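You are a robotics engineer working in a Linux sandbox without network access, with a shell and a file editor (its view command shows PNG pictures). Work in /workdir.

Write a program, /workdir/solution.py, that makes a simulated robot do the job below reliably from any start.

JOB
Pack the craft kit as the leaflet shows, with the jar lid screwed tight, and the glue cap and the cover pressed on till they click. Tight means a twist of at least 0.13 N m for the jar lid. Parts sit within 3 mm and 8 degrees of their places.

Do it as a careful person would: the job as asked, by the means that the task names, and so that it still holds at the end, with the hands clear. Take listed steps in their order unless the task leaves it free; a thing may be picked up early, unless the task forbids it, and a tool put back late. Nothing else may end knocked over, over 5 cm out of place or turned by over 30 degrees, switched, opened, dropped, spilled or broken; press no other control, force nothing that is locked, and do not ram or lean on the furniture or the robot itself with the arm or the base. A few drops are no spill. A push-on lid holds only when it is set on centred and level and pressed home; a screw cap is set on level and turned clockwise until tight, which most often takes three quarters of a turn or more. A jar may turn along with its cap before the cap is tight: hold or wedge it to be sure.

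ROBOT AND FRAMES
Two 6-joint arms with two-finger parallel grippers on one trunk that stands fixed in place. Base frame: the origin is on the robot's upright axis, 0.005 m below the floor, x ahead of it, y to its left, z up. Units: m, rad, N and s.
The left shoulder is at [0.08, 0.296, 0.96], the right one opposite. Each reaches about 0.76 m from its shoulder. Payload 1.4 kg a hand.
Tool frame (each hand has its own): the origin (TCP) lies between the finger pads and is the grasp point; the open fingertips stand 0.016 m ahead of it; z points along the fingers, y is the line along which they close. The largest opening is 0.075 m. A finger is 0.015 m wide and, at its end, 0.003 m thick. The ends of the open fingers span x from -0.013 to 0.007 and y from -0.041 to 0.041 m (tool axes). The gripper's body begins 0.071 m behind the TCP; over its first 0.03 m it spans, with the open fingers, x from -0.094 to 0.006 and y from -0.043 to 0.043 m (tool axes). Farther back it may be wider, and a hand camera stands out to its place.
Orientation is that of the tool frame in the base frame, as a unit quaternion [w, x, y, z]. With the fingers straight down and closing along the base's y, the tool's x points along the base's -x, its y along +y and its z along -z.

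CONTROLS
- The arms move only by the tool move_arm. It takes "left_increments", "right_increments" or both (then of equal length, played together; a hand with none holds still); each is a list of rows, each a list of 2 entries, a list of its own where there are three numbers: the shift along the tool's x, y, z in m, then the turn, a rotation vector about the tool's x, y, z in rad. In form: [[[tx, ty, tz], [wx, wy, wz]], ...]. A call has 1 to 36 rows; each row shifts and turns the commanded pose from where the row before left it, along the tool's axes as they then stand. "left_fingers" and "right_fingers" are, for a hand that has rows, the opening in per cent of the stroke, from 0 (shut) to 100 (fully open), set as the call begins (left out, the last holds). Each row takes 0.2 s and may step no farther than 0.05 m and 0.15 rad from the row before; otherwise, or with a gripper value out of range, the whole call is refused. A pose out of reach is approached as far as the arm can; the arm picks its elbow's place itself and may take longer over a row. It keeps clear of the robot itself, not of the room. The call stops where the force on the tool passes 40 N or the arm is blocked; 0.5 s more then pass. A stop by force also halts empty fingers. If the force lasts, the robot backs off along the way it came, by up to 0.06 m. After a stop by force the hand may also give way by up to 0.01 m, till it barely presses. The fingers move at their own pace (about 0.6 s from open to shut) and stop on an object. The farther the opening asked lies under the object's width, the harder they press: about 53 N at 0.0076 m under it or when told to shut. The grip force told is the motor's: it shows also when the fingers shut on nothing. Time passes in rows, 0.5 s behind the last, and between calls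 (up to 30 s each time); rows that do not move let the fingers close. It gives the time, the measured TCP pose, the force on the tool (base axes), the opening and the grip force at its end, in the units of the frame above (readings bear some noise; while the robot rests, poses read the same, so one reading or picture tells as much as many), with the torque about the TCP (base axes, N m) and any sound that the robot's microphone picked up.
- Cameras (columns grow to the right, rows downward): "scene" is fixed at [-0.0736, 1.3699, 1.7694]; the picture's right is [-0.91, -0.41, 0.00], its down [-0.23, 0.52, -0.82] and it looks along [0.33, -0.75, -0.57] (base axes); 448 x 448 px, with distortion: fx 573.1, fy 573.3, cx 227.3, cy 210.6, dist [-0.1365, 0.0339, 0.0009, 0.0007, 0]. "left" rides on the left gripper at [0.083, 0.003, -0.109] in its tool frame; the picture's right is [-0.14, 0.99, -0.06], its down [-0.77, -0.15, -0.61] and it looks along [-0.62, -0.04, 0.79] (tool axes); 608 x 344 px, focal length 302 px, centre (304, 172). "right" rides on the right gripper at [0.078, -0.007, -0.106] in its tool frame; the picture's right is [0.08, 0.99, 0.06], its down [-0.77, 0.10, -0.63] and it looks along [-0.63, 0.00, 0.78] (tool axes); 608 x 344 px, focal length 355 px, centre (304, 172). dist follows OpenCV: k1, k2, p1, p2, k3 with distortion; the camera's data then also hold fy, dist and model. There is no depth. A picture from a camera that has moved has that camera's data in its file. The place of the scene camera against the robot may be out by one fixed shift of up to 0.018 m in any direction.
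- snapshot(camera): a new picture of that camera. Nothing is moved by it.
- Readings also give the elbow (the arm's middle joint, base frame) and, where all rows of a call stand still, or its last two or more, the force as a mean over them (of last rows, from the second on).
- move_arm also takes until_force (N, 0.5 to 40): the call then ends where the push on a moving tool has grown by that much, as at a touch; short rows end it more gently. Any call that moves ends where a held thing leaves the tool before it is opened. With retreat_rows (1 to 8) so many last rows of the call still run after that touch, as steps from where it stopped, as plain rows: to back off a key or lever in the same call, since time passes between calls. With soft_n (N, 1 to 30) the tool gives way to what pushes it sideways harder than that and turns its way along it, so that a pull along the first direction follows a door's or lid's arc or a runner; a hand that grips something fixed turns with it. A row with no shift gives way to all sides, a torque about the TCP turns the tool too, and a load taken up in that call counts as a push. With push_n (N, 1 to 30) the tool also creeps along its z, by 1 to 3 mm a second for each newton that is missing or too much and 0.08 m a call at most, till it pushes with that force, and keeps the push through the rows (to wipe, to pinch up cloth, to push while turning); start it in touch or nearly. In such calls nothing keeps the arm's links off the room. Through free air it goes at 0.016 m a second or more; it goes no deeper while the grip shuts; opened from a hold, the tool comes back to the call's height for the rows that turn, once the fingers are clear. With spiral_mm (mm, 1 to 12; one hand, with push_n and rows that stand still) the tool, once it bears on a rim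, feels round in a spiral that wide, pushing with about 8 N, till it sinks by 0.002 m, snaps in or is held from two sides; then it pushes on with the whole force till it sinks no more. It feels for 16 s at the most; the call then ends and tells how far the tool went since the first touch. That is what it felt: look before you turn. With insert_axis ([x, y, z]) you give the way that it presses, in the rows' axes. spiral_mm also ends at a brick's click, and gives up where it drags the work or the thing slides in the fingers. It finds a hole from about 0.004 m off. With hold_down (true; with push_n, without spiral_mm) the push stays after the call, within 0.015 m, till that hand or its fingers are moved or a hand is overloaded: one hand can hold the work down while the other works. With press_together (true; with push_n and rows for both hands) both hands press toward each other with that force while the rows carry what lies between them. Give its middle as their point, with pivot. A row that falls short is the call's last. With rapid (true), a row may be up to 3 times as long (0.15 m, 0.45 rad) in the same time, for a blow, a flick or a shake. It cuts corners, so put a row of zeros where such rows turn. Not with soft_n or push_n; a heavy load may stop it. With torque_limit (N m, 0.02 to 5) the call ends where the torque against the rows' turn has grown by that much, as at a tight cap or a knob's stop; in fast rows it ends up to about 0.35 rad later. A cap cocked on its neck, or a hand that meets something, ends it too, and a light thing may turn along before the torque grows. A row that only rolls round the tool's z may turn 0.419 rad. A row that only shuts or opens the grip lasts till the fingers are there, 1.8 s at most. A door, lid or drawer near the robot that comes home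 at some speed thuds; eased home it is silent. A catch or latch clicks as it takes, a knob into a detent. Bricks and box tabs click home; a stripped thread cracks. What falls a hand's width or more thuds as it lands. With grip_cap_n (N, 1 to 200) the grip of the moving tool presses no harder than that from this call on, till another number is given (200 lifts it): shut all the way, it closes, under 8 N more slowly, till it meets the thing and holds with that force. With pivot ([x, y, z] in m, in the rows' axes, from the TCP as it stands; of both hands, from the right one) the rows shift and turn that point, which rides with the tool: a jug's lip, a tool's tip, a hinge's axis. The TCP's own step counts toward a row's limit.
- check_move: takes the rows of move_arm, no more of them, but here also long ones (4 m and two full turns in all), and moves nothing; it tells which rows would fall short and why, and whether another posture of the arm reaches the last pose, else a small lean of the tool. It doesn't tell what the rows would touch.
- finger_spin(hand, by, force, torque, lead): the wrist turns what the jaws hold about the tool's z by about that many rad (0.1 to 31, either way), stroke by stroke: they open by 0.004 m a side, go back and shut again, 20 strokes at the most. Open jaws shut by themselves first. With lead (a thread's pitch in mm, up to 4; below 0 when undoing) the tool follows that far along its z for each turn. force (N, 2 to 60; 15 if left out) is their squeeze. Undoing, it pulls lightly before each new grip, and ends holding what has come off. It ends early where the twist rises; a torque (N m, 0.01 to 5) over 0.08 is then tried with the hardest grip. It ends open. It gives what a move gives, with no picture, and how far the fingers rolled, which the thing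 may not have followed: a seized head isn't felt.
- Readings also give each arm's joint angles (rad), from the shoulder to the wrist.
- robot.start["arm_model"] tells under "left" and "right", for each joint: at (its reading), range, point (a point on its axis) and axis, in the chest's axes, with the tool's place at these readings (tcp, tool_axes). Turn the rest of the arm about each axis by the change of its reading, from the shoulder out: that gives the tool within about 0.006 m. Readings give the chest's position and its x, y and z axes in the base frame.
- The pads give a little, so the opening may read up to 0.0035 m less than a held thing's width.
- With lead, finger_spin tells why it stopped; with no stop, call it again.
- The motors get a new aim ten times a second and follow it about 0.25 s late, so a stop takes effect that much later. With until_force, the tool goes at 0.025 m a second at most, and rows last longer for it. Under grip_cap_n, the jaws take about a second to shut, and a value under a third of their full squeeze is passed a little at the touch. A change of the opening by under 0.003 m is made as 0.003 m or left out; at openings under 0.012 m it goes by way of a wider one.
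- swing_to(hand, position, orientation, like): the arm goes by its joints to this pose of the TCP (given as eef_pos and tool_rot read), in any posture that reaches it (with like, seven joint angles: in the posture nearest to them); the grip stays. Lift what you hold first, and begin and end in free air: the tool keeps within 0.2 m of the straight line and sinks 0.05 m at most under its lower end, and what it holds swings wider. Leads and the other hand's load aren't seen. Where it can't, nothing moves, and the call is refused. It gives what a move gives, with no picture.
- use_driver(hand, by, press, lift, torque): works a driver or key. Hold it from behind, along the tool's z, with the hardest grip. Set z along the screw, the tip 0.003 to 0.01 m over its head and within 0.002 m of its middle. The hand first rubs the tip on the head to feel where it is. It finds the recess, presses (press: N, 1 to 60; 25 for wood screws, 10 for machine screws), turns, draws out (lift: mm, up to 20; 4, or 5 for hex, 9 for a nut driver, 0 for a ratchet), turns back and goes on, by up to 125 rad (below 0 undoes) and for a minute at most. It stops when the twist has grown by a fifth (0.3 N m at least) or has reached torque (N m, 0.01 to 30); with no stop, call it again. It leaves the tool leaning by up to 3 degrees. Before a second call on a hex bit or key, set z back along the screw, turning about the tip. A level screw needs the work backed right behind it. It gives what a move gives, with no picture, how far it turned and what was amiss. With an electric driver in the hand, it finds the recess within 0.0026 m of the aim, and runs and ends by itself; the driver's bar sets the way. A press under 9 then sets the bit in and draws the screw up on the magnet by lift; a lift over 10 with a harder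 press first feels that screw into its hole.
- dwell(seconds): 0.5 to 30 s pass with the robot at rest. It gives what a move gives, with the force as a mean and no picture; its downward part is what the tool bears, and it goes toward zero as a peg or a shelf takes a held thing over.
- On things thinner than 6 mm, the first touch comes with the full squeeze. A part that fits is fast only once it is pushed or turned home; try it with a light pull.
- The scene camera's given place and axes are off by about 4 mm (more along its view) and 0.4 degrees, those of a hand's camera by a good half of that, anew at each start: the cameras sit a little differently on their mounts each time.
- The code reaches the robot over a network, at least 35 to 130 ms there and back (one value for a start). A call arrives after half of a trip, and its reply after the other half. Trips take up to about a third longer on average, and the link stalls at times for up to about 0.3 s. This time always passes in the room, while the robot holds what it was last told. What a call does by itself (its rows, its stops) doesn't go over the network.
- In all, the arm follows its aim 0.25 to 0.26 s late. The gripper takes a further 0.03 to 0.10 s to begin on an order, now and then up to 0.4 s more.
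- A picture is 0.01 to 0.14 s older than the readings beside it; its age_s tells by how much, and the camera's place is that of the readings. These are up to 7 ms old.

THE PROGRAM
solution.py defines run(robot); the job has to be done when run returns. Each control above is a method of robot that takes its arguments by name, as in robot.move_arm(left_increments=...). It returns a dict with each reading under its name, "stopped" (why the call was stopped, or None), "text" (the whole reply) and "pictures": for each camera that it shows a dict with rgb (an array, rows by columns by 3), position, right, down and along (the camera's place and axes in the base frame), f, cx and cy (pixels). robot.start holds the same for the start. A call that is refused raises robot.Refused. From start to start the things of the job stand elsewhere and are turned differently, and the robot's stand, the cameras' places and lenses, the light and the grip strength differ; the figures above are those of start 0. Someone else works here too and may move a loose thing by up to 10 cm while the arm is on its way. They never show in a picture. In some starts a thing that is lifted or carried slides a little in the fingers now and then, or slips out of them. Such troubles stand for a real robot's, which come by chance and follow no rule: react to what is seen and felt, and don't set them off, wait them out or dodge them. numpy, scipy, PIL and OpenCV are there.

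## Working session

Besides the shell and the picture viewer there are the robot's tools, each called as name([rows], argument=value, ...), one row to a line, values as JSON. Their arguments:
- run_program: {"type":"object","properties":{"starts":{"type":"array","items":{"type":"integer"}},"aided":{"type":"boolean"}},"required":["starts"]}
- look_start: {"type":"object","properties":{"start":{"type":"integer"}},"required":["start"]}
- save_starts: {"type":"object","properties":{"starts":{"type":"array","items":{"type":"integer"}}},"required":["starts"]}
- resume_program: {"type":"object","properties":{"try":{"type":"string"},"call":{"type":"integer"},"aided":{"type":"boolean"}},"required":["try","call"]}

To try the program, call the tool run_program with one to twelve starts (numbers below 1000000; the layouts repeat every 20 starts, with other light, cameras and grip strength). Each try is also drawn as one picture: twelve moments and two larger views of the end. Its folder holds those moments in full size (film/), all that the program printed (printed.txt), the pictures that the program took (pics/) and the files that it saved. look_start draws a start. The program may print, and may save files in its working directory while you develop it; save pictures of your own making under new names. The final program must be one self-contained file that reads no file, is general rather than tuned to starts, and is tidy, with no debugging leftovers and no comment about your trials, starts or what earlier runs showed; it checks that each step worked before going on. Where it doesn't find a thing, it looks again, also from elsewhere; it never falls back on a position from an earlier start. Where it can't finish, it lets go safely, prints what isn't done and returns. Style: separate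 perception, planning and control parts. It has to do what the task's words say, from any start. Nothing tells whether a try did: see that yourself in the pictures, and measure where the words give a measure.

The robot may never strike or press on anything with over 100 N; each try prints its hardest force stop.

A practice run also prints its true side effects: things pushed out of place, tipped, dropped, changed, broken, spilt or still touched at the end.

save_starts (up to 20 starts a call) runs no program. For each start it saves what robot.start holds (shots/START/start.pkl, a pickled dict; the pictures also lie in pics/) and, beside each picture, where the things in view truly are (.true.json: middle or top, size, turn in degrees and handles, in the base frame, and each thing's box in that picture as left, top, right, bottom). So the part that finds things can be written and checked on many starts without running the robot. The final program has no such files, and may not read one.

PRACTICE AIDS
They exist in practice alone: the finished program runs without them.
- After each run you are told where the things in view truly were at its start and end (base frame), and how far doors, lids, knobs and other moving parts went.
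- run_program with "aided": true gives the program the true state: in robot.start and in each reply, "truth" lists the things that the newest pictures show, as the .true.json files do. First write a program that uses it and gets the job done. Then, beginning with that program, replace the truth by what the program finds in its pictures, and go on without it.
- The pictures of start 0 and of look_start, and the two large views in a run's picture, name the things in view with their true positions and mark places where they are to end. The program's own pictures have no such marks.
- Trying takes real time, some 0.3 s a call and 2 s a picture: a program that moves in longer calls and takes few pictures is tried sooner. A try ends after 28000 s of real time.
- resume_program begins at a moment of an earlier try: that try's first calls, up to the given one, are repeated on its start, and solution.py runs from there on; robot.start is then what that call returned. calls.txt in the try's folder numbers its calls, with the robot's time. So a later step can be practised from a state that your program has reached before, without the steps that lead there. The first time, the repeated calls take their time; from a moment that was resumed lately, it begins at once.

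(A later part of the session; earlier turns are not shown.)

```bash
cd /workdir && wc -l src/*.py && cat src/s1_shapes.py src/s1b_kit.py
```

```text
   168 src/s0_common.py
   140 src/s1_shapes.py
   154 src/s1b_kit.py
   195 src/s2_track.py
   117 src/s3_calib.py
   374 src/s4_find.py
   532 src/s5_plan.py
   524 src/s6_control.py
  2204 total
# ======================================================================================
# The kit (nominal sizes in mm; one common scale is measured at run time)
# ======================================================================================


# How the colour changes toward the inside of an edge (r, g, b), and whether it is a thin line rather than a step.
ANY, DARKER, LIGHTER, DARK_LINE = (0, 0, 0, 0), (-0.6, -0.6, -0.5, 0), (0.6, 0.6, 0.5, 0), (-0.6, -0.6, -0.5, 1)
REDDER, LESS_RED, GOLDEN, TEAL_LINE = (1, -1, -0.5, 0), (-1, 1, 0.5, 0), (0.5, 0, -2, 0), (-2, 1.2, 0.5, 1)


class Shape:
    """Edges of a rigid thing, with a height map that tells which of them it hides itself.

    An outline is (length, width, corner radius). Each row of marks is a point, a tangent and a contrast.
    """

    def __init__(self, outline, height, step=1.5):
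        self.outline, self.height, self.step, self.cell = np.array(outline, float), height, step, step / 6
        self.marks, self.cones = np.zeros((0, 10)), []
        self.grid = np.meshgrid(*(np.arange(-s / 2 - 2, s / 2 + 2, self.cell) for s in outline[:2]),
                                indexing="ij", sparse=True)
        self.heights = np.full((self.grid[0].size, self.grid[1].size), -1e3, np.float32)
        self.rim = self._outline(*outline, min(outline[1] / 5, 12))[0]
        self.hull = np.vstack([self.rim, self.rim + UP * height])

    @staticmethod
    def _outline(length, width, radius, step):
        points, tangents = [], []
        for side, (a, b) in enumerate([(length / 2, width / 2), (width / 2, length / 2)] * 2):
            y = (_spread(2 * (b - radius), step) - 0.5) * 2 * (b - radius)
            t = _spread(radius * np.pi / 2, step) * np.pi / 2
            arc = np.c_[a + radius * (np.cos(t) - 1), b + radius * (np.sin(t) - 1), 0 * t]
            turn = rot(UP * side * np.pi / 2).T
            points += [np.c_[a + 0 * y, y, 0 * y] @ turn, arc @ turn]
            tangents += [np.c_[0 * y, 1 + 0 * y, 0 * y] @ turn, np.c_[-np.sin(t), np.cos(t), 0 * t] @ turn]
        return np.vstack(points), np.vstack(tangents)

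    def _distance(self, outline, at):
        return outline_distance(self.grid[0] - at[0], self.grid[1] - at[1], *outline)

    def lines(self, *corners):
        for a, b in itertools.pairwise(np.array(corners, float)):
            self.marks = np.vstack([self.marks, _line(a, b, _spread(norm(b - a), self.step), ANY)])
        return self

    def loops(self, outline, *levels, at=(0, 0), contrast=ANY):
        points, tangents = self._outline(*outline, self.step)
        for z in levels:
            self.marks = np.vstack([self.marks, np.c_[points + [*at, z], tangents, [contrast] * len(points)]])
        return self

    def block(self, outline, low, high):
        self.heights[(self._distance(outline, (0, 0)) < -self.cell) & (self.heights < high)] = high
        if not outline[2]:
            for x, y in itertools.product((-outline[0] / 2, outline[0] / 2), (-outline[1] / 2, outline[1] / 2)):
                self.lines((x, y, low), (x, y, high))
        return self.loops(outline, low, high)

    def cone(self, r_low, low, r_high, high, at=(0, 0), contrast=ANY, opaque=True):
        self.cones.append((np.array(at, float), r_low, low, r_high, high, contrast))
        depth = -self._distance(disc(r_low), at) - self.cell
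        top = low + (high - low) * np.minimum(depth / max(r_low - r_high, 1e-6), 1)
        self.heights = np.where((depth > 0) & opaque, np.maximum(top, self.heights), self.heights)
        return self

    def pocket(self, outline, floor, rim, at=(0, 0)):
        distance = self._distance(outline, at)
        self.heights = np.where(distance < self.cell, floor - 1, np.minimum(self.heights, rim + distance / 2))
        return self.loops(outline, floor, rim, at=at)

    def laid_over(self, size=1):
        """The pose in which the shape lies on its side, over the origin."""
        return frame(np.array([-self.height, 0, self.outline[0]]) * size / 2, turns(1, np.pi / 2))

    def edges(self, eye):
        """Marks of the edges and silhouettes that show from this eye point."""
        marks = [self.marks]
        for at, r_low, low, r_high, high, contrast in self.cones:
            away = eye[:2] - at
            cosine = (r_low + (r_high - r_low) * (eye[2] - low) / (high - low)) / (norm(away) + 1e-9)
            for side in (-1, 1) if abs(cosine) < 0.95 else ():
                out = rot(UP * side * np.arccos(cosine))[:2, :2] @ unit(away)
                a, b = (np.r_[at + r_low * out, low], np.r_[at + r_high * out, high])[::side]
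                marks.append(_line(a, b, _spread(norm(np.cross(b - a, unit(eye - a))), self.step), contrast))
        marks = np.vstack(marks)
        return marks[self.shows(marks[:, :3], eye)]

    def shows(self, points, eye):
        steps = np.r_[0.7, 1.4, np.arange(2, 14), np.arange(14, 60, 3)]
        rays = points[:, None] + unit(eye - points)[:, None] * steps[:, None]
        i, j = (np.clip((rays[..., k] - self.grid[k].flat[0]) / self.cell + 0.5, 0, self.heights.shape[k] - 1)
                for k in (0, 1))
        return ((rays[..., 2] > self.heights[i.astype(int), j.astype(int)]) | (rays[..., 2] < 0)).all(1)


class Tipped(Shape):
    """A shape laid over by a quarter turn about its y axis."""

    def __init__(self, shape):
        super().__init__((shape.height, shape.outline[1], 0), shape.outline[0])
        self.standing = shape

    def edges(self, eye):
        pose = self.standing.laid_over()
        marks = self.standing.edges(apply(inverse(pose), eye))
        return np.c_[apply(pose, marks[:, :3]), marks[:, 3:6] @ pose[:3, :3].T, marks[:, 6:]]


class Group:
    """Shapes that stand together and hide each other. A member is (shape, place, stride); stride 0 only hides."""

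    def __init__(self, members):
        self.members = members

    def edges(self, eye):
        marks = np.vstack([shape.edges(eye - at)[::stride] + np.r_[at, np.zeros(7)]
                           for shape, at, stride in self.members if stride])
        return marks[self.shows(marks[:, :3], eye)]

    def shows(self, points, eye):
        shows = np.ones(len(points), bool)
        for shape, at, _ in self.members:
            near = shows & (outline_distance(*(points[:, :2] - at[:2]).T, *shape.outline) < 2 * shape.height)
            shows[near] = shape.shows(points[near] - at, eye - at)
        return shows


def _spread(length, step):
    count = round(length / step)
    return (np.arange(count) + 0.5) / max(count, 1)


def _line(a, b, places, contrast):
    return np.r_[a, unit(b - a), contrast] + places[:, None] * np.r_[b - a, np.zeros(7)]


def disc(radius):
    return 2 * radius, 2 * radius, radius


def ring(radius, z, arc=None):
    """Points round the axis; with arc, only that many rad to each side of the x axis."""
    angles = np.linspace(-arc, arc, 4) if arc else np.arange(8) * np.pi / 4
    return np.c_[radius * np.cos(angles), radius * np.sin(angles), z + 0 * angles]


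def spots(xs, ys, z):
    return np.array([(x, y, z) for x in xs for y in ys], float)


class Hold(NamedTuple):
    """A place to grip: the fingertips' height, the width, the direction across it (None: any), a handicap."""

    height: float
    width: float
    across: float | None = 0.0
    at: tuple = (0, 0)
    handicap: float = 0.0
    room: float = 16


class Part:
    """A kind of thing in the kit.

    period: the turn after which it looks the same (0 if round). seat: its place in the base.
    patches: (colour, points) that tell it from the others; a round part's x axis faces the camera.
    squeeze: the grip force for it. entry: how far over its seat it begins to engage.
    """

    def __init__(self, name, shape, period, seat, holds, patches, squeeze=25, entry=7):
        self.name, self.shape, self.period, self.holds, self.patches = name, shape, period, holds, patches
        self.seat, self.squeeze, self.entry = np.array(seat, float), squeeze, entry
        self.righted, self.stances = None, [self]


class Fallen(Part):
    """A wrong way for a part to lie: a quarter turn on from the stance `righted`. The first stance is the right one."""

    def __init__(self, manner, righted, period, patches, shape=None):
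        part, shape = righted.stances[0], shape or Tipped(righted.shape)
        holds = [Hold(max(shape.height / 2 - 9, 2.5), part.holds[0].width, side * np.pi / 2) for side in (-1, 1)]
        super().__init__(f"{manner} {part.name}", shape, period, part.seat, holds, patches, part.squeeze)
        self.righted, self.stances = righted, part.stances
        self.stances.append(self)


def turned_like(part, pose, model):
    """Of the poses in which the part looks the same, the one nearest to the model."""
    turn = yaw_of(inverse(pose) @ model)
    return pose @ upright(0, 0, 0, turn - wrap(turn, part.period) if part.period else turn)


def chalk(colour, x):
    shape = Shape((15, 66, 0), 15).block((15, 65.9, 0), 0.65, 14.6)
    for y in (-12.3, 12.3):
        shape.lines((-7.55, y, 1), (-7.55, y, 15.1), (7.55, y, 15.1), (7.55, y, 1))
    return Part(colour + " chalk", shape, np.pi, (x, -26, 10),
                [Hold(8.3, 15), Hold(8.3, 66, np.pi / 2, handicap=0.6), Hold(7.5, 15, at=(0, 20), handicap=2)],
                [("black", ring(4, 15)), (colour, spots((-3, 3), (18, 28), 15)),
                 (colour, spots((-3, 3), (-18, -28), 15)), ("not black", ring(24, 7))])


CHALKS = [chalk(colour, -92 + 33 * i) for i, colour in enumerate(("orange", "yellow", "grey", "pink"))]
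STAMP = Part("stamp",
             Shape((30, 30, 0), 27).block((29.9, 29.9, 0), 4.4, 26.7)
             .loops(disc(5.66), 27.5, contrast=DARKER).loops(disc(10.13), 27.5, contrast=DARK_LINE),
             np.pi / 2, (45, -40, 10), [Hold(10.5, 30)],
             [("ink", ring(1.5, 27)), ("wood", ring(12, 27))])
SPOOL = Part("spool",
             Shape(disc(17), 42).cone(16.1, 4, 16.1, 38, contrast=REDDER).cone(17, 38, 17, 41.6)
             .loops(disc(17), 0.1, 41.8).loops(disc(16.1), 4.2, contrast=REDDER)
             .loops(disc(17), 37.9, contrast=LESS_RED).loops(disc(5), 41.6, contrast=DARKER),
             0, (40, 41, 17), [Hold(16, 34)],
             [("yarn", ring(16, 22, 0.8)), ("pale wood", ring(11, 42)), ("not black", ring(16, 22, 0.8))], entry=24)
ROLL = Part("sticker roll",
            Shape(disc(21), 20).cone(20.9, 0, 20.9, 19.9).loops(disc(20.9), 0.1, 19.9).pocket(disc(12.3), 1, 19.4),
            0, (84, -1, 17), [Hold(4.5, 42)],
            [("white", ring(16.5, 20)), ("shade", ring(4, 20))], entry=12)
BOTTLE = Part("glue bottle",
              Shape(disc(13), 60).cone(13.1, 0, 13.1, 39).cone(13.1, 39, 11, 43.6)
              .cone(5.6, 45, 5.6, 50).cone(5.6, 50, 2.1, 60).loops(disc(13.1), 1)
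              .loops(disc(13.1), 10.7, contrast=DARKER).loops(disc(13.1), 15.6, contrast=LIGHTER)
              .loops(disc(11), 43.6).loops(disc(5.6), 44.8).loops(disc(2.1), 60),
              0, (-85, 40, 10), [Hold(17, 26), Hold(31, 26, handicap=4)],
              [("blue", ring(13, 13, 0.8)), ("label", ring(13, 37, 0.8)), ("white", ring(8, 45))], squeeze=18)
JAR = Part("glitter jar",
           Shape(disc(18), 43).cone(17.9, 0, 17.9, 32, opaque=False).cone(16.8, 2, 16.8, 30, contrast=GOLDEN)
           .loops(disc(17.8), 0).loops(disc(16.8), 1.9, 30, contrast=GOLDEN).loops(disc(15.4), 42.3),
           0, (-22, 40, 10), [Hold(14, 36), Hold(24, 36, handicap=4)],
           [("glitter", ring(11, 30.6)), ("dim glitter", ring(16.8, 16, 0.8)), ("clear", ring(-15.4, 38, 0.6))])
CAP = Part("glue cap",
           Shape(disc(8.8), 20).cone(8.5, 0, 6.9, 20).loops(disc(8.5), 0.1).loops(disc(6.9), 20),
           0, (-85, 40, 54.6), [Hold(5, 17)],
           [("red", ring(3, 20)), ("red", ring(8, 10, 0.5)),
            ("not red", np.vstack([spots([0], (-16, 16), 10), (-15, 0, 20), (15, 0, 0)]))], entry=16)
LID = Part("jar lid",
           Shape(disc(18.5), 11).cone(18.4, 0, 18.4, 10.7).loops(disc(18.4), 0.8).loops(disc(18.2), 10.7),
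           0, (-22, 40, 45), [Hold(2.5, 37)],
           [("black", ring(13, 11)), ("not black", ring(29, 5))], entry=8.5)
HANDLE = Shape((70, 16, 0), 101.5).block((68.6, 15.3, 0), 81, 99.6)
HANDLE_HULL = np.vstack([spots((-35, 35), (-8, 8), z) for z in (81, 100)])
COVER = Part("cover",
             Shape((234.6, 144.3, 10), 101.5, 2.5).block((68.6, 15.3, 0), 81, 99.6)
             .loops((231.9, 141.7, 9), 1.3, contrast=TEAL_LINE),
             np.pi, (0, 0, 4.5),
             [Hold(85, 16, np.pi / 2), Hold(85, 70, handicap=0.7), Hold(85, 16, np.pi / 2, (-16, 0), 4)],
             [("teal", ring(4, 99)), ("teal", spots((-29, -15, 15, 29), [0], 99)),
              ("not teal", spots((-50, 0, 50), (-30, 30), 92))], squeeze=45, entry=12.5)
CARRIER = {CAP: BOTTLE, LID: JAR}
FASTENED = [CAP, LID, COVER]
PARTS = CHALKS + [STAMP, SPOOL, ROLL, BOTTLE, JAR] + FASTENED

Fallen("lying", STAMP, 2 * np.pi, [("wood", spots((-4, 9), (-10, 10), 30))])
Fallen("lying", SPOOL, np.pi, [("yarn", spots((-10, 0, 10), [0], 33))])
Fallen("lying", ROLL, np.pi, [("white", spots((-8, 8), [0], 42))])
Fallen("lying", BOTTLE, 2 * np.pi, [("white", spots((-26, 12), [0], 25))])
Fallen("lying", JAR, 2 * np.pi, [("glitter", spots((-12, 0), [0], 34))])
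Fallen("lying", CAP, 2 * np.pi, [("red", spots((-6, 6), [0], 16))])
Fallen("lying", LID, 2 * np.pi, [("black", spots((-3, 3), [0], 37))])
Fallen("upturned", STAMP.stances[1], np.pi / 2, [("black", ring(13, 27))], Shape((30, 30, 0), 27).block((29.9, 29.9, 0), 0, 22.6))
Fallen("upturned", JAR.stances[1], 0, [("glitter", ring(11, 41))], Shape(disc(18), 43).cone(16.8, 13, 16.8, 41))
Fallen("upturned", CAP.stances[1], 0, [("red", ring(7, 20))], Shape(disc(8.8), 20).cone(6.9, 0, 8.5, 20))
Fallen("upturned", LID.stances[1], 0, LID.patches, LID.shape)


def base_shape():
    shape = Shape((240, 150, 12.5), 41, 3).block((240, 150, 12.5), 0, 4.5).block((226.4, 136.2, 6.5), 4.5, 17)
    for part in CHALKS + [STAMP, BOTTLE, JAR]:
        shape.pocket(part.shape.outline + [1.6, 1.6, 0 if part.period else 0.8], 10, 15.8, part.seat[:2])
    for part in CHALKS:
        shape.loops((12.2, 56.4, 0), 10, at=part.seat[:2])
    for part, radius, top in ((SPOOL, 3.8, 40), (ROLL, 11.3, 28.2)):
        shape.cone(radius, 17, radius, top, part.seat[:2]).loops(disc(radius), 17, top, at=part.seat[:2])
    return shape


BASE = Part("base", base_shape(), 2 * np.pi, (0, 0, 0),
            [Hold(20, 22.6, None, (84, -1))] + [Hold(11.5, 16.4, 0, (x, -26), 0.2, 13) for x in (-9.5, -75.5)], [], 45)
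BY_THE_ROLL = Hold(21.5, 42, None, (84, -1))  # for the base, once the roll covers its hub
FINGERTIP = [(-26.8, 0, -10), (-6.6, 0, 16), (5.3, 0, 16), (5.3, 2.7, 16), (5.3, 7.8, -12)]

# Colours as (middle, spread) of the tones that View.tones gives.
PALETTE = {
    "teal": ((-0.51, 0.1, -0.25), (0.14, 0.12, 0.25)), "black": ((-0.03, 0.08, -0.65), (0.045, 0.07, 0.16)),
    "orange": ((0.4, -0.3, -0.25), (0.09, 0.21, 0.19)), "yellow": ((0.06, -0.59, -0.13), (0.07, 0.18, 0.19)),
    "grey": ((-0.06, 0.15, -0.14), (0.04, 0.06, 0.17)), "pink": ((0.39, 0.31, -0.09), (0.09, 0.12, 0.18)),
    "ink": ((0.01, 0.0, -0.65), (0.06, 0.1, 0.16)), "wood": ((0.07, -0.09, -0.11), (0.05, 0.08, 0.16)),
    "yarn": ((0.42, -0.15, -0.43), (0.1, 0.18, 0.25)), "pale wood": ((0.07, -0.1, -0.06), (0.05, 0.08, 0.17)),
    "white": ((-0.06, 0.1, 0.1), (0.04, 0.06, 0.19)), "shade": ((-0.02, 0.03, -0.65), (0.04, 0.07, 0.23)),
    "blue": ((-0.05, 0.15, -0.54), (0.07, 0.12, 0.22)), "label": ((-0.03, 0.04, -0.01), (0.04, 0.08, 0.22)),
    "red": ((0.53, 0.0, -0.42), (0.15, 0.2, 0.25)), "clear": ((-0.03, 0.06, 0.04), (0.03, 0.05, 0.15)),
    "glitter": ((0.03, -0.08, -0.11), (0.045, 0.09, 0.16)), "dim glitter": ((0.03, -0.05, -0.3), (0.045, 0.09, 0.18)),
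}
```

```bash
cd /workdir && cat src/s4_find.py
```

```text
# Leeway for a part's pose, by where it is: standard deviations of three shifts (m) and three turns (rad).
ON_TABLE = [0.005, 0.005, 0.0012, 0.004, 0.004, 0.1]
ASKEW = [0.005, 0.005, 0.004, 0.08, 0.08, 0.1]
FIRM_IN_HAND = [0.003, 0.0005, 0.003, 0.0001, 0.003, 0.0001]
SLID_IN_HAND = [0.004, 0.0005, 0.004, 0.0001, 0.1, 0.0001]
COVER_SWAY = np.array([0, 0, 0, 0.01, 0, 0.015])
IN_SEAT = [0.001, 0.001, 0.003, 0.06, 0.06, 0.03]
LEVEL_IN_SEAT = [0.0008, 0.0008, 0.0002, 0.002, 0.002, 0.02]

WORK_AREA = np.array([[0.1, -0.7], [0.9, 0.7]])


def table_grid(area, step, z):
    x, y = np.meshgrid(*(np.arange(low, high, step) for low, high in area.T), indexing="ij")
    return np.stack([x, y, z + 0 * x], -1)


def around(place):
    return place[:2] + np.array([[-0.15], [0.15]])


def posed(points, places, yaws):
    """The points of a part, for each of many places and turns."""
    return places[:, None] + points @ turns(2, -yaws)


def facing(view, places):
    away = view.camera[:3, 3] - places
    return np.arctan2(away[:, 1], away[:, 0])


def colour_score(view, patches, size, places, yaws, mask):
    """From 0 to 1 for each place: whether the patches that show have their colours."""
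    score = np.ones(len(places))
    for colour, points in patches:
        pixels = view.pixels(posed(points * size, places, yaws))
        shows = view.within(pixels, mask)
        score *= ((view.likeness(colour, pixels) * shows).sum(1) + 0.06) / (shows.sum(1) + 0.1)
    return score


def candidates(view, part, size, table, area, count):
    """The poses on the table at which colours and edges most suggest the part."""
    places = table_grid(area, 0.005 if part is COVER else 0.0025, table).reshape(-1, 3)
    pixels = view.pixels(places + UP * part.patches[0][1][0, 2] * size)
    busy = cv2.dilate((norm(view.edge_field) > 0.15).astype(np.uint8), np.ones((61, 61), np.uint8)) & view.free
    places = places[view.within(pixels, busy) & (norm(places - view.camera[:3, 3]) < 0.7)]
    yaws = facing(view, places)
    keep = colour_score(view, part.patches[:1], size, places, yaws, view.free) > 0.4
    places, yaws = places[keep], yaws[keep]
    if part.period:
        steps = np.arange(0, part.period, 0.07 if part is COVER else 0.175)
        places, yaws = np.repeat(places, len(steps), 0), np.tile(steps, len(places))
    score = np.ones(len(places))
    for patch in part.patches[::-1]:
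        score = score * colour_score(view, [patch], size, places, yaws, view.free)
        places, yaws, score = places[score > 0.15], yaws[score > 0.15], score[score > 0.15]
    marks = part.shape.edges(np.array([0 if part.period else 250, 0, 350.0]))
    marks = marks[::len(marks) // 40 + 1]
    pixels, normals = view.edge_pixels(posed(marks[:, :3] * size, places, yaws), posed(marks[:, 3:6], 0 * places, yaws))
    score = np.sqrt(score) * (sample(view.edge_field, pixels) * doubled(normals)).sum(2).mean(1)
    poses = []
    while len(poses) < count and score.max(initial=0) > 0.05:
        best = score.argmax()
        poses.append(upright(*places[best], yaws[best]))
        score[norm(places - places[best]) < 0.006] = 0
    return poses


class Sighting(Fit):
    """A fit of a part, scored by its edges and its colours."""

    def __init__(self, view, part, size, guess, leeway=ON_TABLE, hidden_by=(), search=0, axes=np.eye(3), group=None):
        leeway = np.r_[leeway[:5], leeway[5] if part.period else 1e-3]
        super().__init__(view, group or part.shape, size, guess, leeway, hidden_by, search, axes=axes)
        place, eye = self.pose[None, :3, 3], apply(inverse(self.pose), view.camera[:3, 3]) / size
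        turn = rot(UP * (0 if part.period else facing(view, place)[0] - yaw_of(self.pose)))
        neighbours = Group(group.members[1:] if group else [])
        base_shows_through = group and part in (ROLL, JAR)
        patches = [(colour, points[neighbours.shows(points @ turn.T, eye)] @ (self.pose[:3, :3] @ turn).T)
                   for colour, points in part.patches[:1 if base_shows_through else None]]
        self.colours = colour_score(view, patches, size, place, np.zeros(1), self.mask)[0]
        self.score = self.quality * self.colours**0.3


def base_candidates(view, size, table):
    """Poses at which the base would cover the most teal and the least of anything else."""
    cell = 0.005
    places = table_grid(WORK_AREA, cell, table + 0.012)
    pixels = view.pixels(places)
    evidence = ((2 * view.likeness("teal", pixels) - 1) * view.within(pixels, view.free)).astype(np.float32)
    offsets, found = table_grid(np.array([[-30, -30], [30.5, 30.5]]) * cell, cell, 0) / size, []
    for yaw in np.arange(0, np.pi, 0.087):
        x, y, _ = np.moveaxis(offsets @ rot(UP * yaw), -1, 0)
        distance = outline_distance(x, y, *BASE.shape.outline)
        score = cv2.filter2D(evidence, -1, (distance < 0) * 1.0)
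        score -= cv2.filter2D(np.maximum(evidence, 0), -1, (distance > 3) * 1.0)
        found.append((score.max() / (distance < 0).sum(), *places.reshape(-1, 3)[score.argmax(), :2], yaw))
    share, x, y, yaw = max(found)
    return share, [upright(x, y, table, yaw + flip) for flip in (0, np.pi)]


class Scene:
    """Where everything is believed to be."""

    SEEN = 0.42

    def __init__(self):
        self.calibration = Calibration()
        self.loose = {}
        self.seated = {}
        self.fast = set()
        self.lost = {}
        self.held, self.in_hand = None, None
        self.base_found = False

    @property
    def size(self):
        return self.calibration.size

    def seat(self, part, base=None):
        return (self.calibration.base if base is None else base) @ frame(self.place(part) * self.size)

    def place(self, part):
        """Where the part sits in the base, or is to; cap and lid go where their bottle and jar were seen."""
        under = self.seated.get(CARRIER.get(part), part.seat)
        return self.seated.get(part, np.r_[under[:2], part.seat[2]])

    def in_kit(self, part):
        """The part's shape among what is seated. The base counts the edges of the seated parts as its own."""
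        others = [other for other in (BASE, *self.seated) if other not in (part, COVER)]
        return Group([(part.shape, np.zeros(3), 1)] +
                     [(other.shape, self.place(other) - self.place(part), 3 * (part is BASE)) for other in others])

    def poses(self):
        return {BASE: self.calibration.base, **{part: self.seat(part) for part in self.seated}, **self.loose}

    def stance(self, part):
        """The way in which the part lies about, if it does."""
        return next((stance for stance in part.stances if stance in self.loose), None)

    def missing(self):
        return [part for part in PARTS if not self.stance(part) and part not in self.seated]

    def undone(self):
        return [part for part in PARTS if part not in (self.fast if part in FASTENED else self.seated)]

    def unseat(self, part):
        self.loose[part] = self.seat(part)
        del self.seated[part]

    def leave(self, part, pose):
        """Notes that the part is let go at this pose."""
        if part.righted and tilt_of(pose) > np.pi / 4:
            middle = apply(pose, UP * part.shape.height * self.size / 2)
            part, pose = part.righted, pose @ part.righted.shape.laid_over(self.size)
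            pose = upright(*middle[:2], self.calibration.table, yaw_of(pose))
        self.loose[part] = pose

    def lose(self, part, pose):
        """Notes that the part has gone from about this pose."""
        self.lost[part.stances[0]] = np.r_[pose[:2, 3], self.calibration.table]
        self.loose.pop(part, None)
        self.seated.pop(part, None)
        self.fast.discard(part)
        self.held = None if part is self.held else self.held
        self.base_found &= part is not BASE

    def hull(self, part, pose):
        return apply(pose, part.shape.hull * self.size)

    def in_front(self, view, part, pose):
        """Hulls of the opaque things that may hide this one."""
        reach = norm((pose - view.camera)[:2, 3]) + (0.15 if part in (BASE, COVER) else -0.015)
        poses = self.loose if part is BASE or part in self.seated else self.poses()
        poses = {other: at for other, at in poses.items() if norm((at - view.camera)[:2, 3]) < reach}
        if self.held:
            poses[self.held] = view.tool @ self.in_hand
        elif COVER in self.seated:
            poses[COVER] = self.seat(COVER)
        hulls = [apply(at, HANDLE_HULL * self.size) if other is COVER else self.hull(other, at)
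                 for other, at in poses.items() if other not in (part, BASE)]
        return [hull for hull in hulls if apply(inverse(view.camera), hull)[:, 2].min() > 0.01]

    def on_base(self, pose):
        return outline_distance(*apply(inverse(self.calibration.base), pose[:3, 3])[:2] / self.size,
                                *BASE.shape.outline) < 0

    def flat(self, pose):
        """Whether a part at this pose stands on the bare table."""
        return tilt_of(pose) < 0.035 and pose[2, 3] < self.calibration.table + 0.012 and not self.on_base(pose)

    def settled(self, pose):
        return upright(*pose[:2, 3], self.calibration.table, yaw_of(pose)) if self.flat(pose) else pose

    def sight(self, view, part, pose, search, hidden_by=()):
        leeway = np.multiply(ON_TABLE if self.flat(pose) else ASKEW, [1, 1, 1 + 2 * (part is COVER), 1, 1, 1])
        return Sighting(view, part, self.size, pose, leeway, hidden_by, search)

    def find_base(self, views):
        """Finds the base with no idea of where it is, and calibrates the arms on it."""
        calibration, shape, wide = self.calibration, self.in_kit(BASE), [0.02] * 3 + [0.06] * 3
        leads = [(*base_candidates(calibration.place(view), self.size, calibration.table), view) for view in views]
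        fits = [Fit(view, shape, self.size, pose, wide, search=16, spread=5)
                for _, poses, view in sorted(leads, key=lambda lead: -lead[0])[:5] for pose in poses]
        fits = [Fit(fit.view, shape, self.size, fit.pose, wide, search=6) for fit in fits]
        best = max(fits, key=lambda fit: fit.quality * min(fit.share / 0.6, 1))
        if best.quality < 0.58 or best.share < 0.4:
            return
        calibration.loosen_base(0.1, best.pose)
        self.base_found = calibration.see_base(best.view, best)
        for *_, view in sorted(leads, key=lambda lead: -lead[0]):
            if view is not best.view:
                fit = Fit(calibration.place(view), shape, self.size, calibration.base, wide, search=56, spread=5)
                fit = Fit(view, shape, self.size, fit.pose, wide, search=6)
                if fit.share > 0.3 and fit.quality > 0.85 * best.quality:
                    calibration.see_base(view, fit)

    def find_parts(self, views, parts, area=WORK_AREA):
        """Looks for these parts; each gets the free place that the views agree on most."""
        claims = []
        for part in parts:
            self.loose.pop(part, None)
        for part in parts:
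            leads = [self.sight(view, part, pose, 10 * (part is COVER))
                     for view in views for pose in self._guesses(view, part, area)]
            leads = [s for s in leads if s.score > self.SEEN and s.share > 0.4]
            leads.sort(key=lambda s: -s.score * s.share)
            for _ in range(6):
                if not leads:
                    break
                pose = self.settled(leads[0].pose)
                leads = [s for s in leads if norm((s.pose - pose)[:2, 3]) > 0.008]
                checks = [self.sight(view, part, pose, 6) for view in views]
                claims.append((sum(max(s.score - 0.35, -0.15) * s.share**2 for s in checks), part, pose))
        for evidence, part, pose in sorted(claims, key=lambda claim: -claim[0]):
            if evidence > 0.05 and part not in self.loose and not self._taken(part, pose):
                self.loose[part] = pose

    def _guesses(self, view, part, area):
        """Likely poses on the table; for a part that has been lost, also on the base and askew in its seat."""
        table = self.calibration.table
        poses = [pose for pose in candidates(view, part, self.size, table, area, 3) if not self.on_base(pose)]
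        if part in self.lost:
            raised = candidates(view, part, self.size, table + 15 * self.size, area, 3)
            if part is COVER:
                return poses + [Fit(view, HANDLE, self.size, pose, [0.03] * 3 + [0.2] * 3, search=10).pose
                                for pose in raised]
            poses += filter(self.on_base, raised)
            poses += [shifted(self.seat(part), UP * part.entry * self.size * share) for share in (0, 0.5, 1)]
        return poses

    def _taken(self, part, pose):
        """Whether another part stands at this pose."""
        return part is not COVER and any(
            outline_distance(*apply(inverse(at), pose[:3, 3])[:2] / self.size, *other.shape.outline) < 2
            for other, at in self.poses().items() if other not in (BASE, CARRIER.get(part)))

    def observe_base(self, view):
        """Follows the base and returns its pose as it appears in this view, or None if it doesn't."""
        calibration, leeway = self.calibration, [0.01, 0.01, 0.003, 0.007, 0.007, 0.04]
        shape = self.in_kit(BASE)
        hidden_by = self.in_front(calibration.place(view), BASE, calibration.base)
        fit = Fit(view, shape, self.size, calibration.base, leeway, hidden_by, search=16)
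        if fit.count < (60 if self.held and fit.quality > 0.65 else 120):
            return None
        hazy = self.held is COVER or COVER in self.seated
        if fit.quality < (0.45 if hazy else 0.55):
            elsewhere = min(base_candidates(view, self.size, calibration.table)[1],
                            key=lambda pose: norm(twist_between(pose, calibration.base)))
            fits = [fit] + [Fit(view, shape, self.size, pose, leeway, hidden_by, search=30, spread=5)
                            for pose in (calibration.base, elsewhere)]
            margins = [fit.quality - (0.43 - 0.06 * hazy if norm((fit.pose - calibration.base)[:3, 3]) < 0.015 else
                                      0.6 if fit.count > 250 else 1) for fit in fits]
            fit, self.base_found = fits[np.argmax(margins)], max(margins) > 0
            if not self.base_found:
                return None
        self.base_found, seen = True, inverse(view.camera) @ fit.pose
        if not calibration.see_base(view, fit, gate=25):
            calibration.loosen_base(0.02, fit.pose)
            calibration.see_base(view, fit)
        return calibration.place(view).camera @ frame(seen[:3, 3] * self.size / fit.size, seen[:3, :3])

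    def _sight_held(self, view, guess, leeway, search, group=None, part=None):
        closing = view.tool[:3, 1]
        ahead = unit(np.cross(closing, UP))
        axes = np.c_[ahead, closing, np.cross(ahead, closing)]
        leeway = leeway + COVER_SWAY * (self.held is COVER)
        return Sighting(view, part or self.held, self.size, guess, leeway, (), search, axes, group)

    def observe_grip(self, view, part, pose, grasp):
        """Measures how a part that hasn't been lifted yet sits in the shut fingers."""
        self.loose.pop(part, None)
        self.held = part
        play = twist_between(inverse(grasp), inverse(view.tool) @ pose) * [1, 0, 1, 0, 1, 0]
        self.in_hand = nudged(inverse(grasp), play)
        sighting = self._sight_held(view, view.tool @ self.in_hand, FIRM_IN_HAND, 20)
        for _ in range(2):
            sighting = self._sight_held(view, sighting.pose, FIRM_IN_HAND, 0)
        if sighting.quality > self.SEEN:
            self.in_hand = inverse(view.tool) @ sighting.pose

    def observe_held(self, view, sunk=False):
        """Follows the part, which may have slid in the fingers; returns whether it was seen there."""
        guess = view.tool @ self.in_hand
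        turned, group = turned_like(self.held, guess, self.seat(self.held)), self.in_kit(self.held) if sunk else None
        sight = functools.partial(self._sight_held, view, group=group)
        best, slid = sight(turned, FIRM_IN_HAND, 0), sight(turned, SLID_IN_HAND, 14)
        if best.quality < 0.7 or slid.departure() > 1.5:
            pads = view.tool @ frame(PAD)
            slides = [shifted(pads @ frame(axes=turns(1, pitch)) @ inverse(pads) @ turned, -UP * drop)
                      for drop in (0, 0.007, 0.014, 0.021)[:1 if sunk else 4] for pitch in (0, -0.18, 0.18, -0.4, 0.4)]
            slid = max((sight(pose, SLID_IN_HAND, 14) for pose in slides),
                       key=lambda s: s.support - 0.3 * norm(twist_between(turned, s.pose)[3:]))
            slid = sight(slid.pose, SLID_IN_HAND, 0)
            unturned = sight(frame(slid.pose[:3, 3], turned[:3, :3]), FIRM_IN_HAND, 0)
            off_colour = slid.colours < 0.2 * best.colours
            merits = [best.support + 0.035, unturned.support + 0.022, slid.support - 0.08 * off_colour]
            best = (best, unturned, slid)[np.argmax(merits)]
        if best.quality > self.SEEN:
            self.in_hand = inverse(view.tool) @ best.pose @ inverse(turned) @ guess
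        return best.quality > self.SEEN

    def fingertips_over(self, view, part):
        """How far over the foot of the upright part between them the fingertips are."""
        guesses = [level(view.tool @ frame((PAD[0], 0, TIP + height))) for height in np.arange(-0.024, 0.007, 0.006)]
        best = max((self._sight_held(view, guess, FIRM_IN_HAND, 8, part=part) for guess in guesses),
                   key=lambda s: s.support)
        return (inverse(view.tool) @ best.pose)[2, 3] - TIP

    def observe_seated(self, view, part, base):
        """Whether the part is seen in its seat; None if this view can't tell."""
        seat, group = base @ frame(part.seat * self.size), self.in_kit(part)
        hidden_by = self.in_front(view, part, seat)
        free = Sighting(view, part, self.size, seat, IN_SEAT, hidden_by, 12, group=group)
        if free.share < 0.4 or free.count < 25:
            return None
        flush = Sighting(view, part, self.size, seat, LEVEL_IN_SEAT, hidden_by, group=group)
        off = inverse(seat) @ free.pose
        highest = 0.0055 if part is LID and part not in self.fast else 0.0025
        askew = norm(off[:2, 3]) > 0.0028 or not -0.0035 < off[2, 3] < highest or tilt_of(off) > 0.09
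        best = flush if askew else free
        if best.quality < max(free.quality - 0.05, self.SEEN) or best.score < (0.14 if best.quality > 0.65 else 0.22):
            return False
        if best.score < 0.33:
            return None
        if part not in FASTENED:
            off = inverse(seat) @ flush.pose
            self.seated[part] = part.seat + np.r_[np.clip(off[:2, 3] / self.size, -0.8, 0.8), 0]
        return True

    def observe_loose(self, view):
        """Follows the loose parts, looks round for those that are gone, and returns the poses of the ones seen."""
        seen, gone = {}, []
        for part, pose in list(self.loose.items()):
            distance = norm(apply(pose, UP * part.shape.height * self.size) - view.camera[:3, 3])
            if distance >= 0.45:
                continue
            fit = self.sight(view, part, pose, 5 // max(distance, 0.14), self.in_front(view, part, pose))
            if part is COVER:
                absent = fit.count > 25 and fit.quality < 0.25
            else:
                absent = fit.share > 0.6 and fit.score < 0.25 and fit.quality < self.SEEN and distance < 0.35
            if (fit.share > 0.3 or fit.count > 60) and (fit.score > self.SEEN or fit.quality > 0.51):
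                self.loose[part] = self.settled(fit.pose)
                seen[part] = level(fit.pose) if self.flat(fit.pose) else fit.pose
            elif absent:
                self.lose(part, pose)
                gone.append(part)
        for part in gone:
            self.find_parts([view], [part], around(self.lost[part]))
        return seen | {part: self.loose[part] for part in gone if part in self.loose}
```

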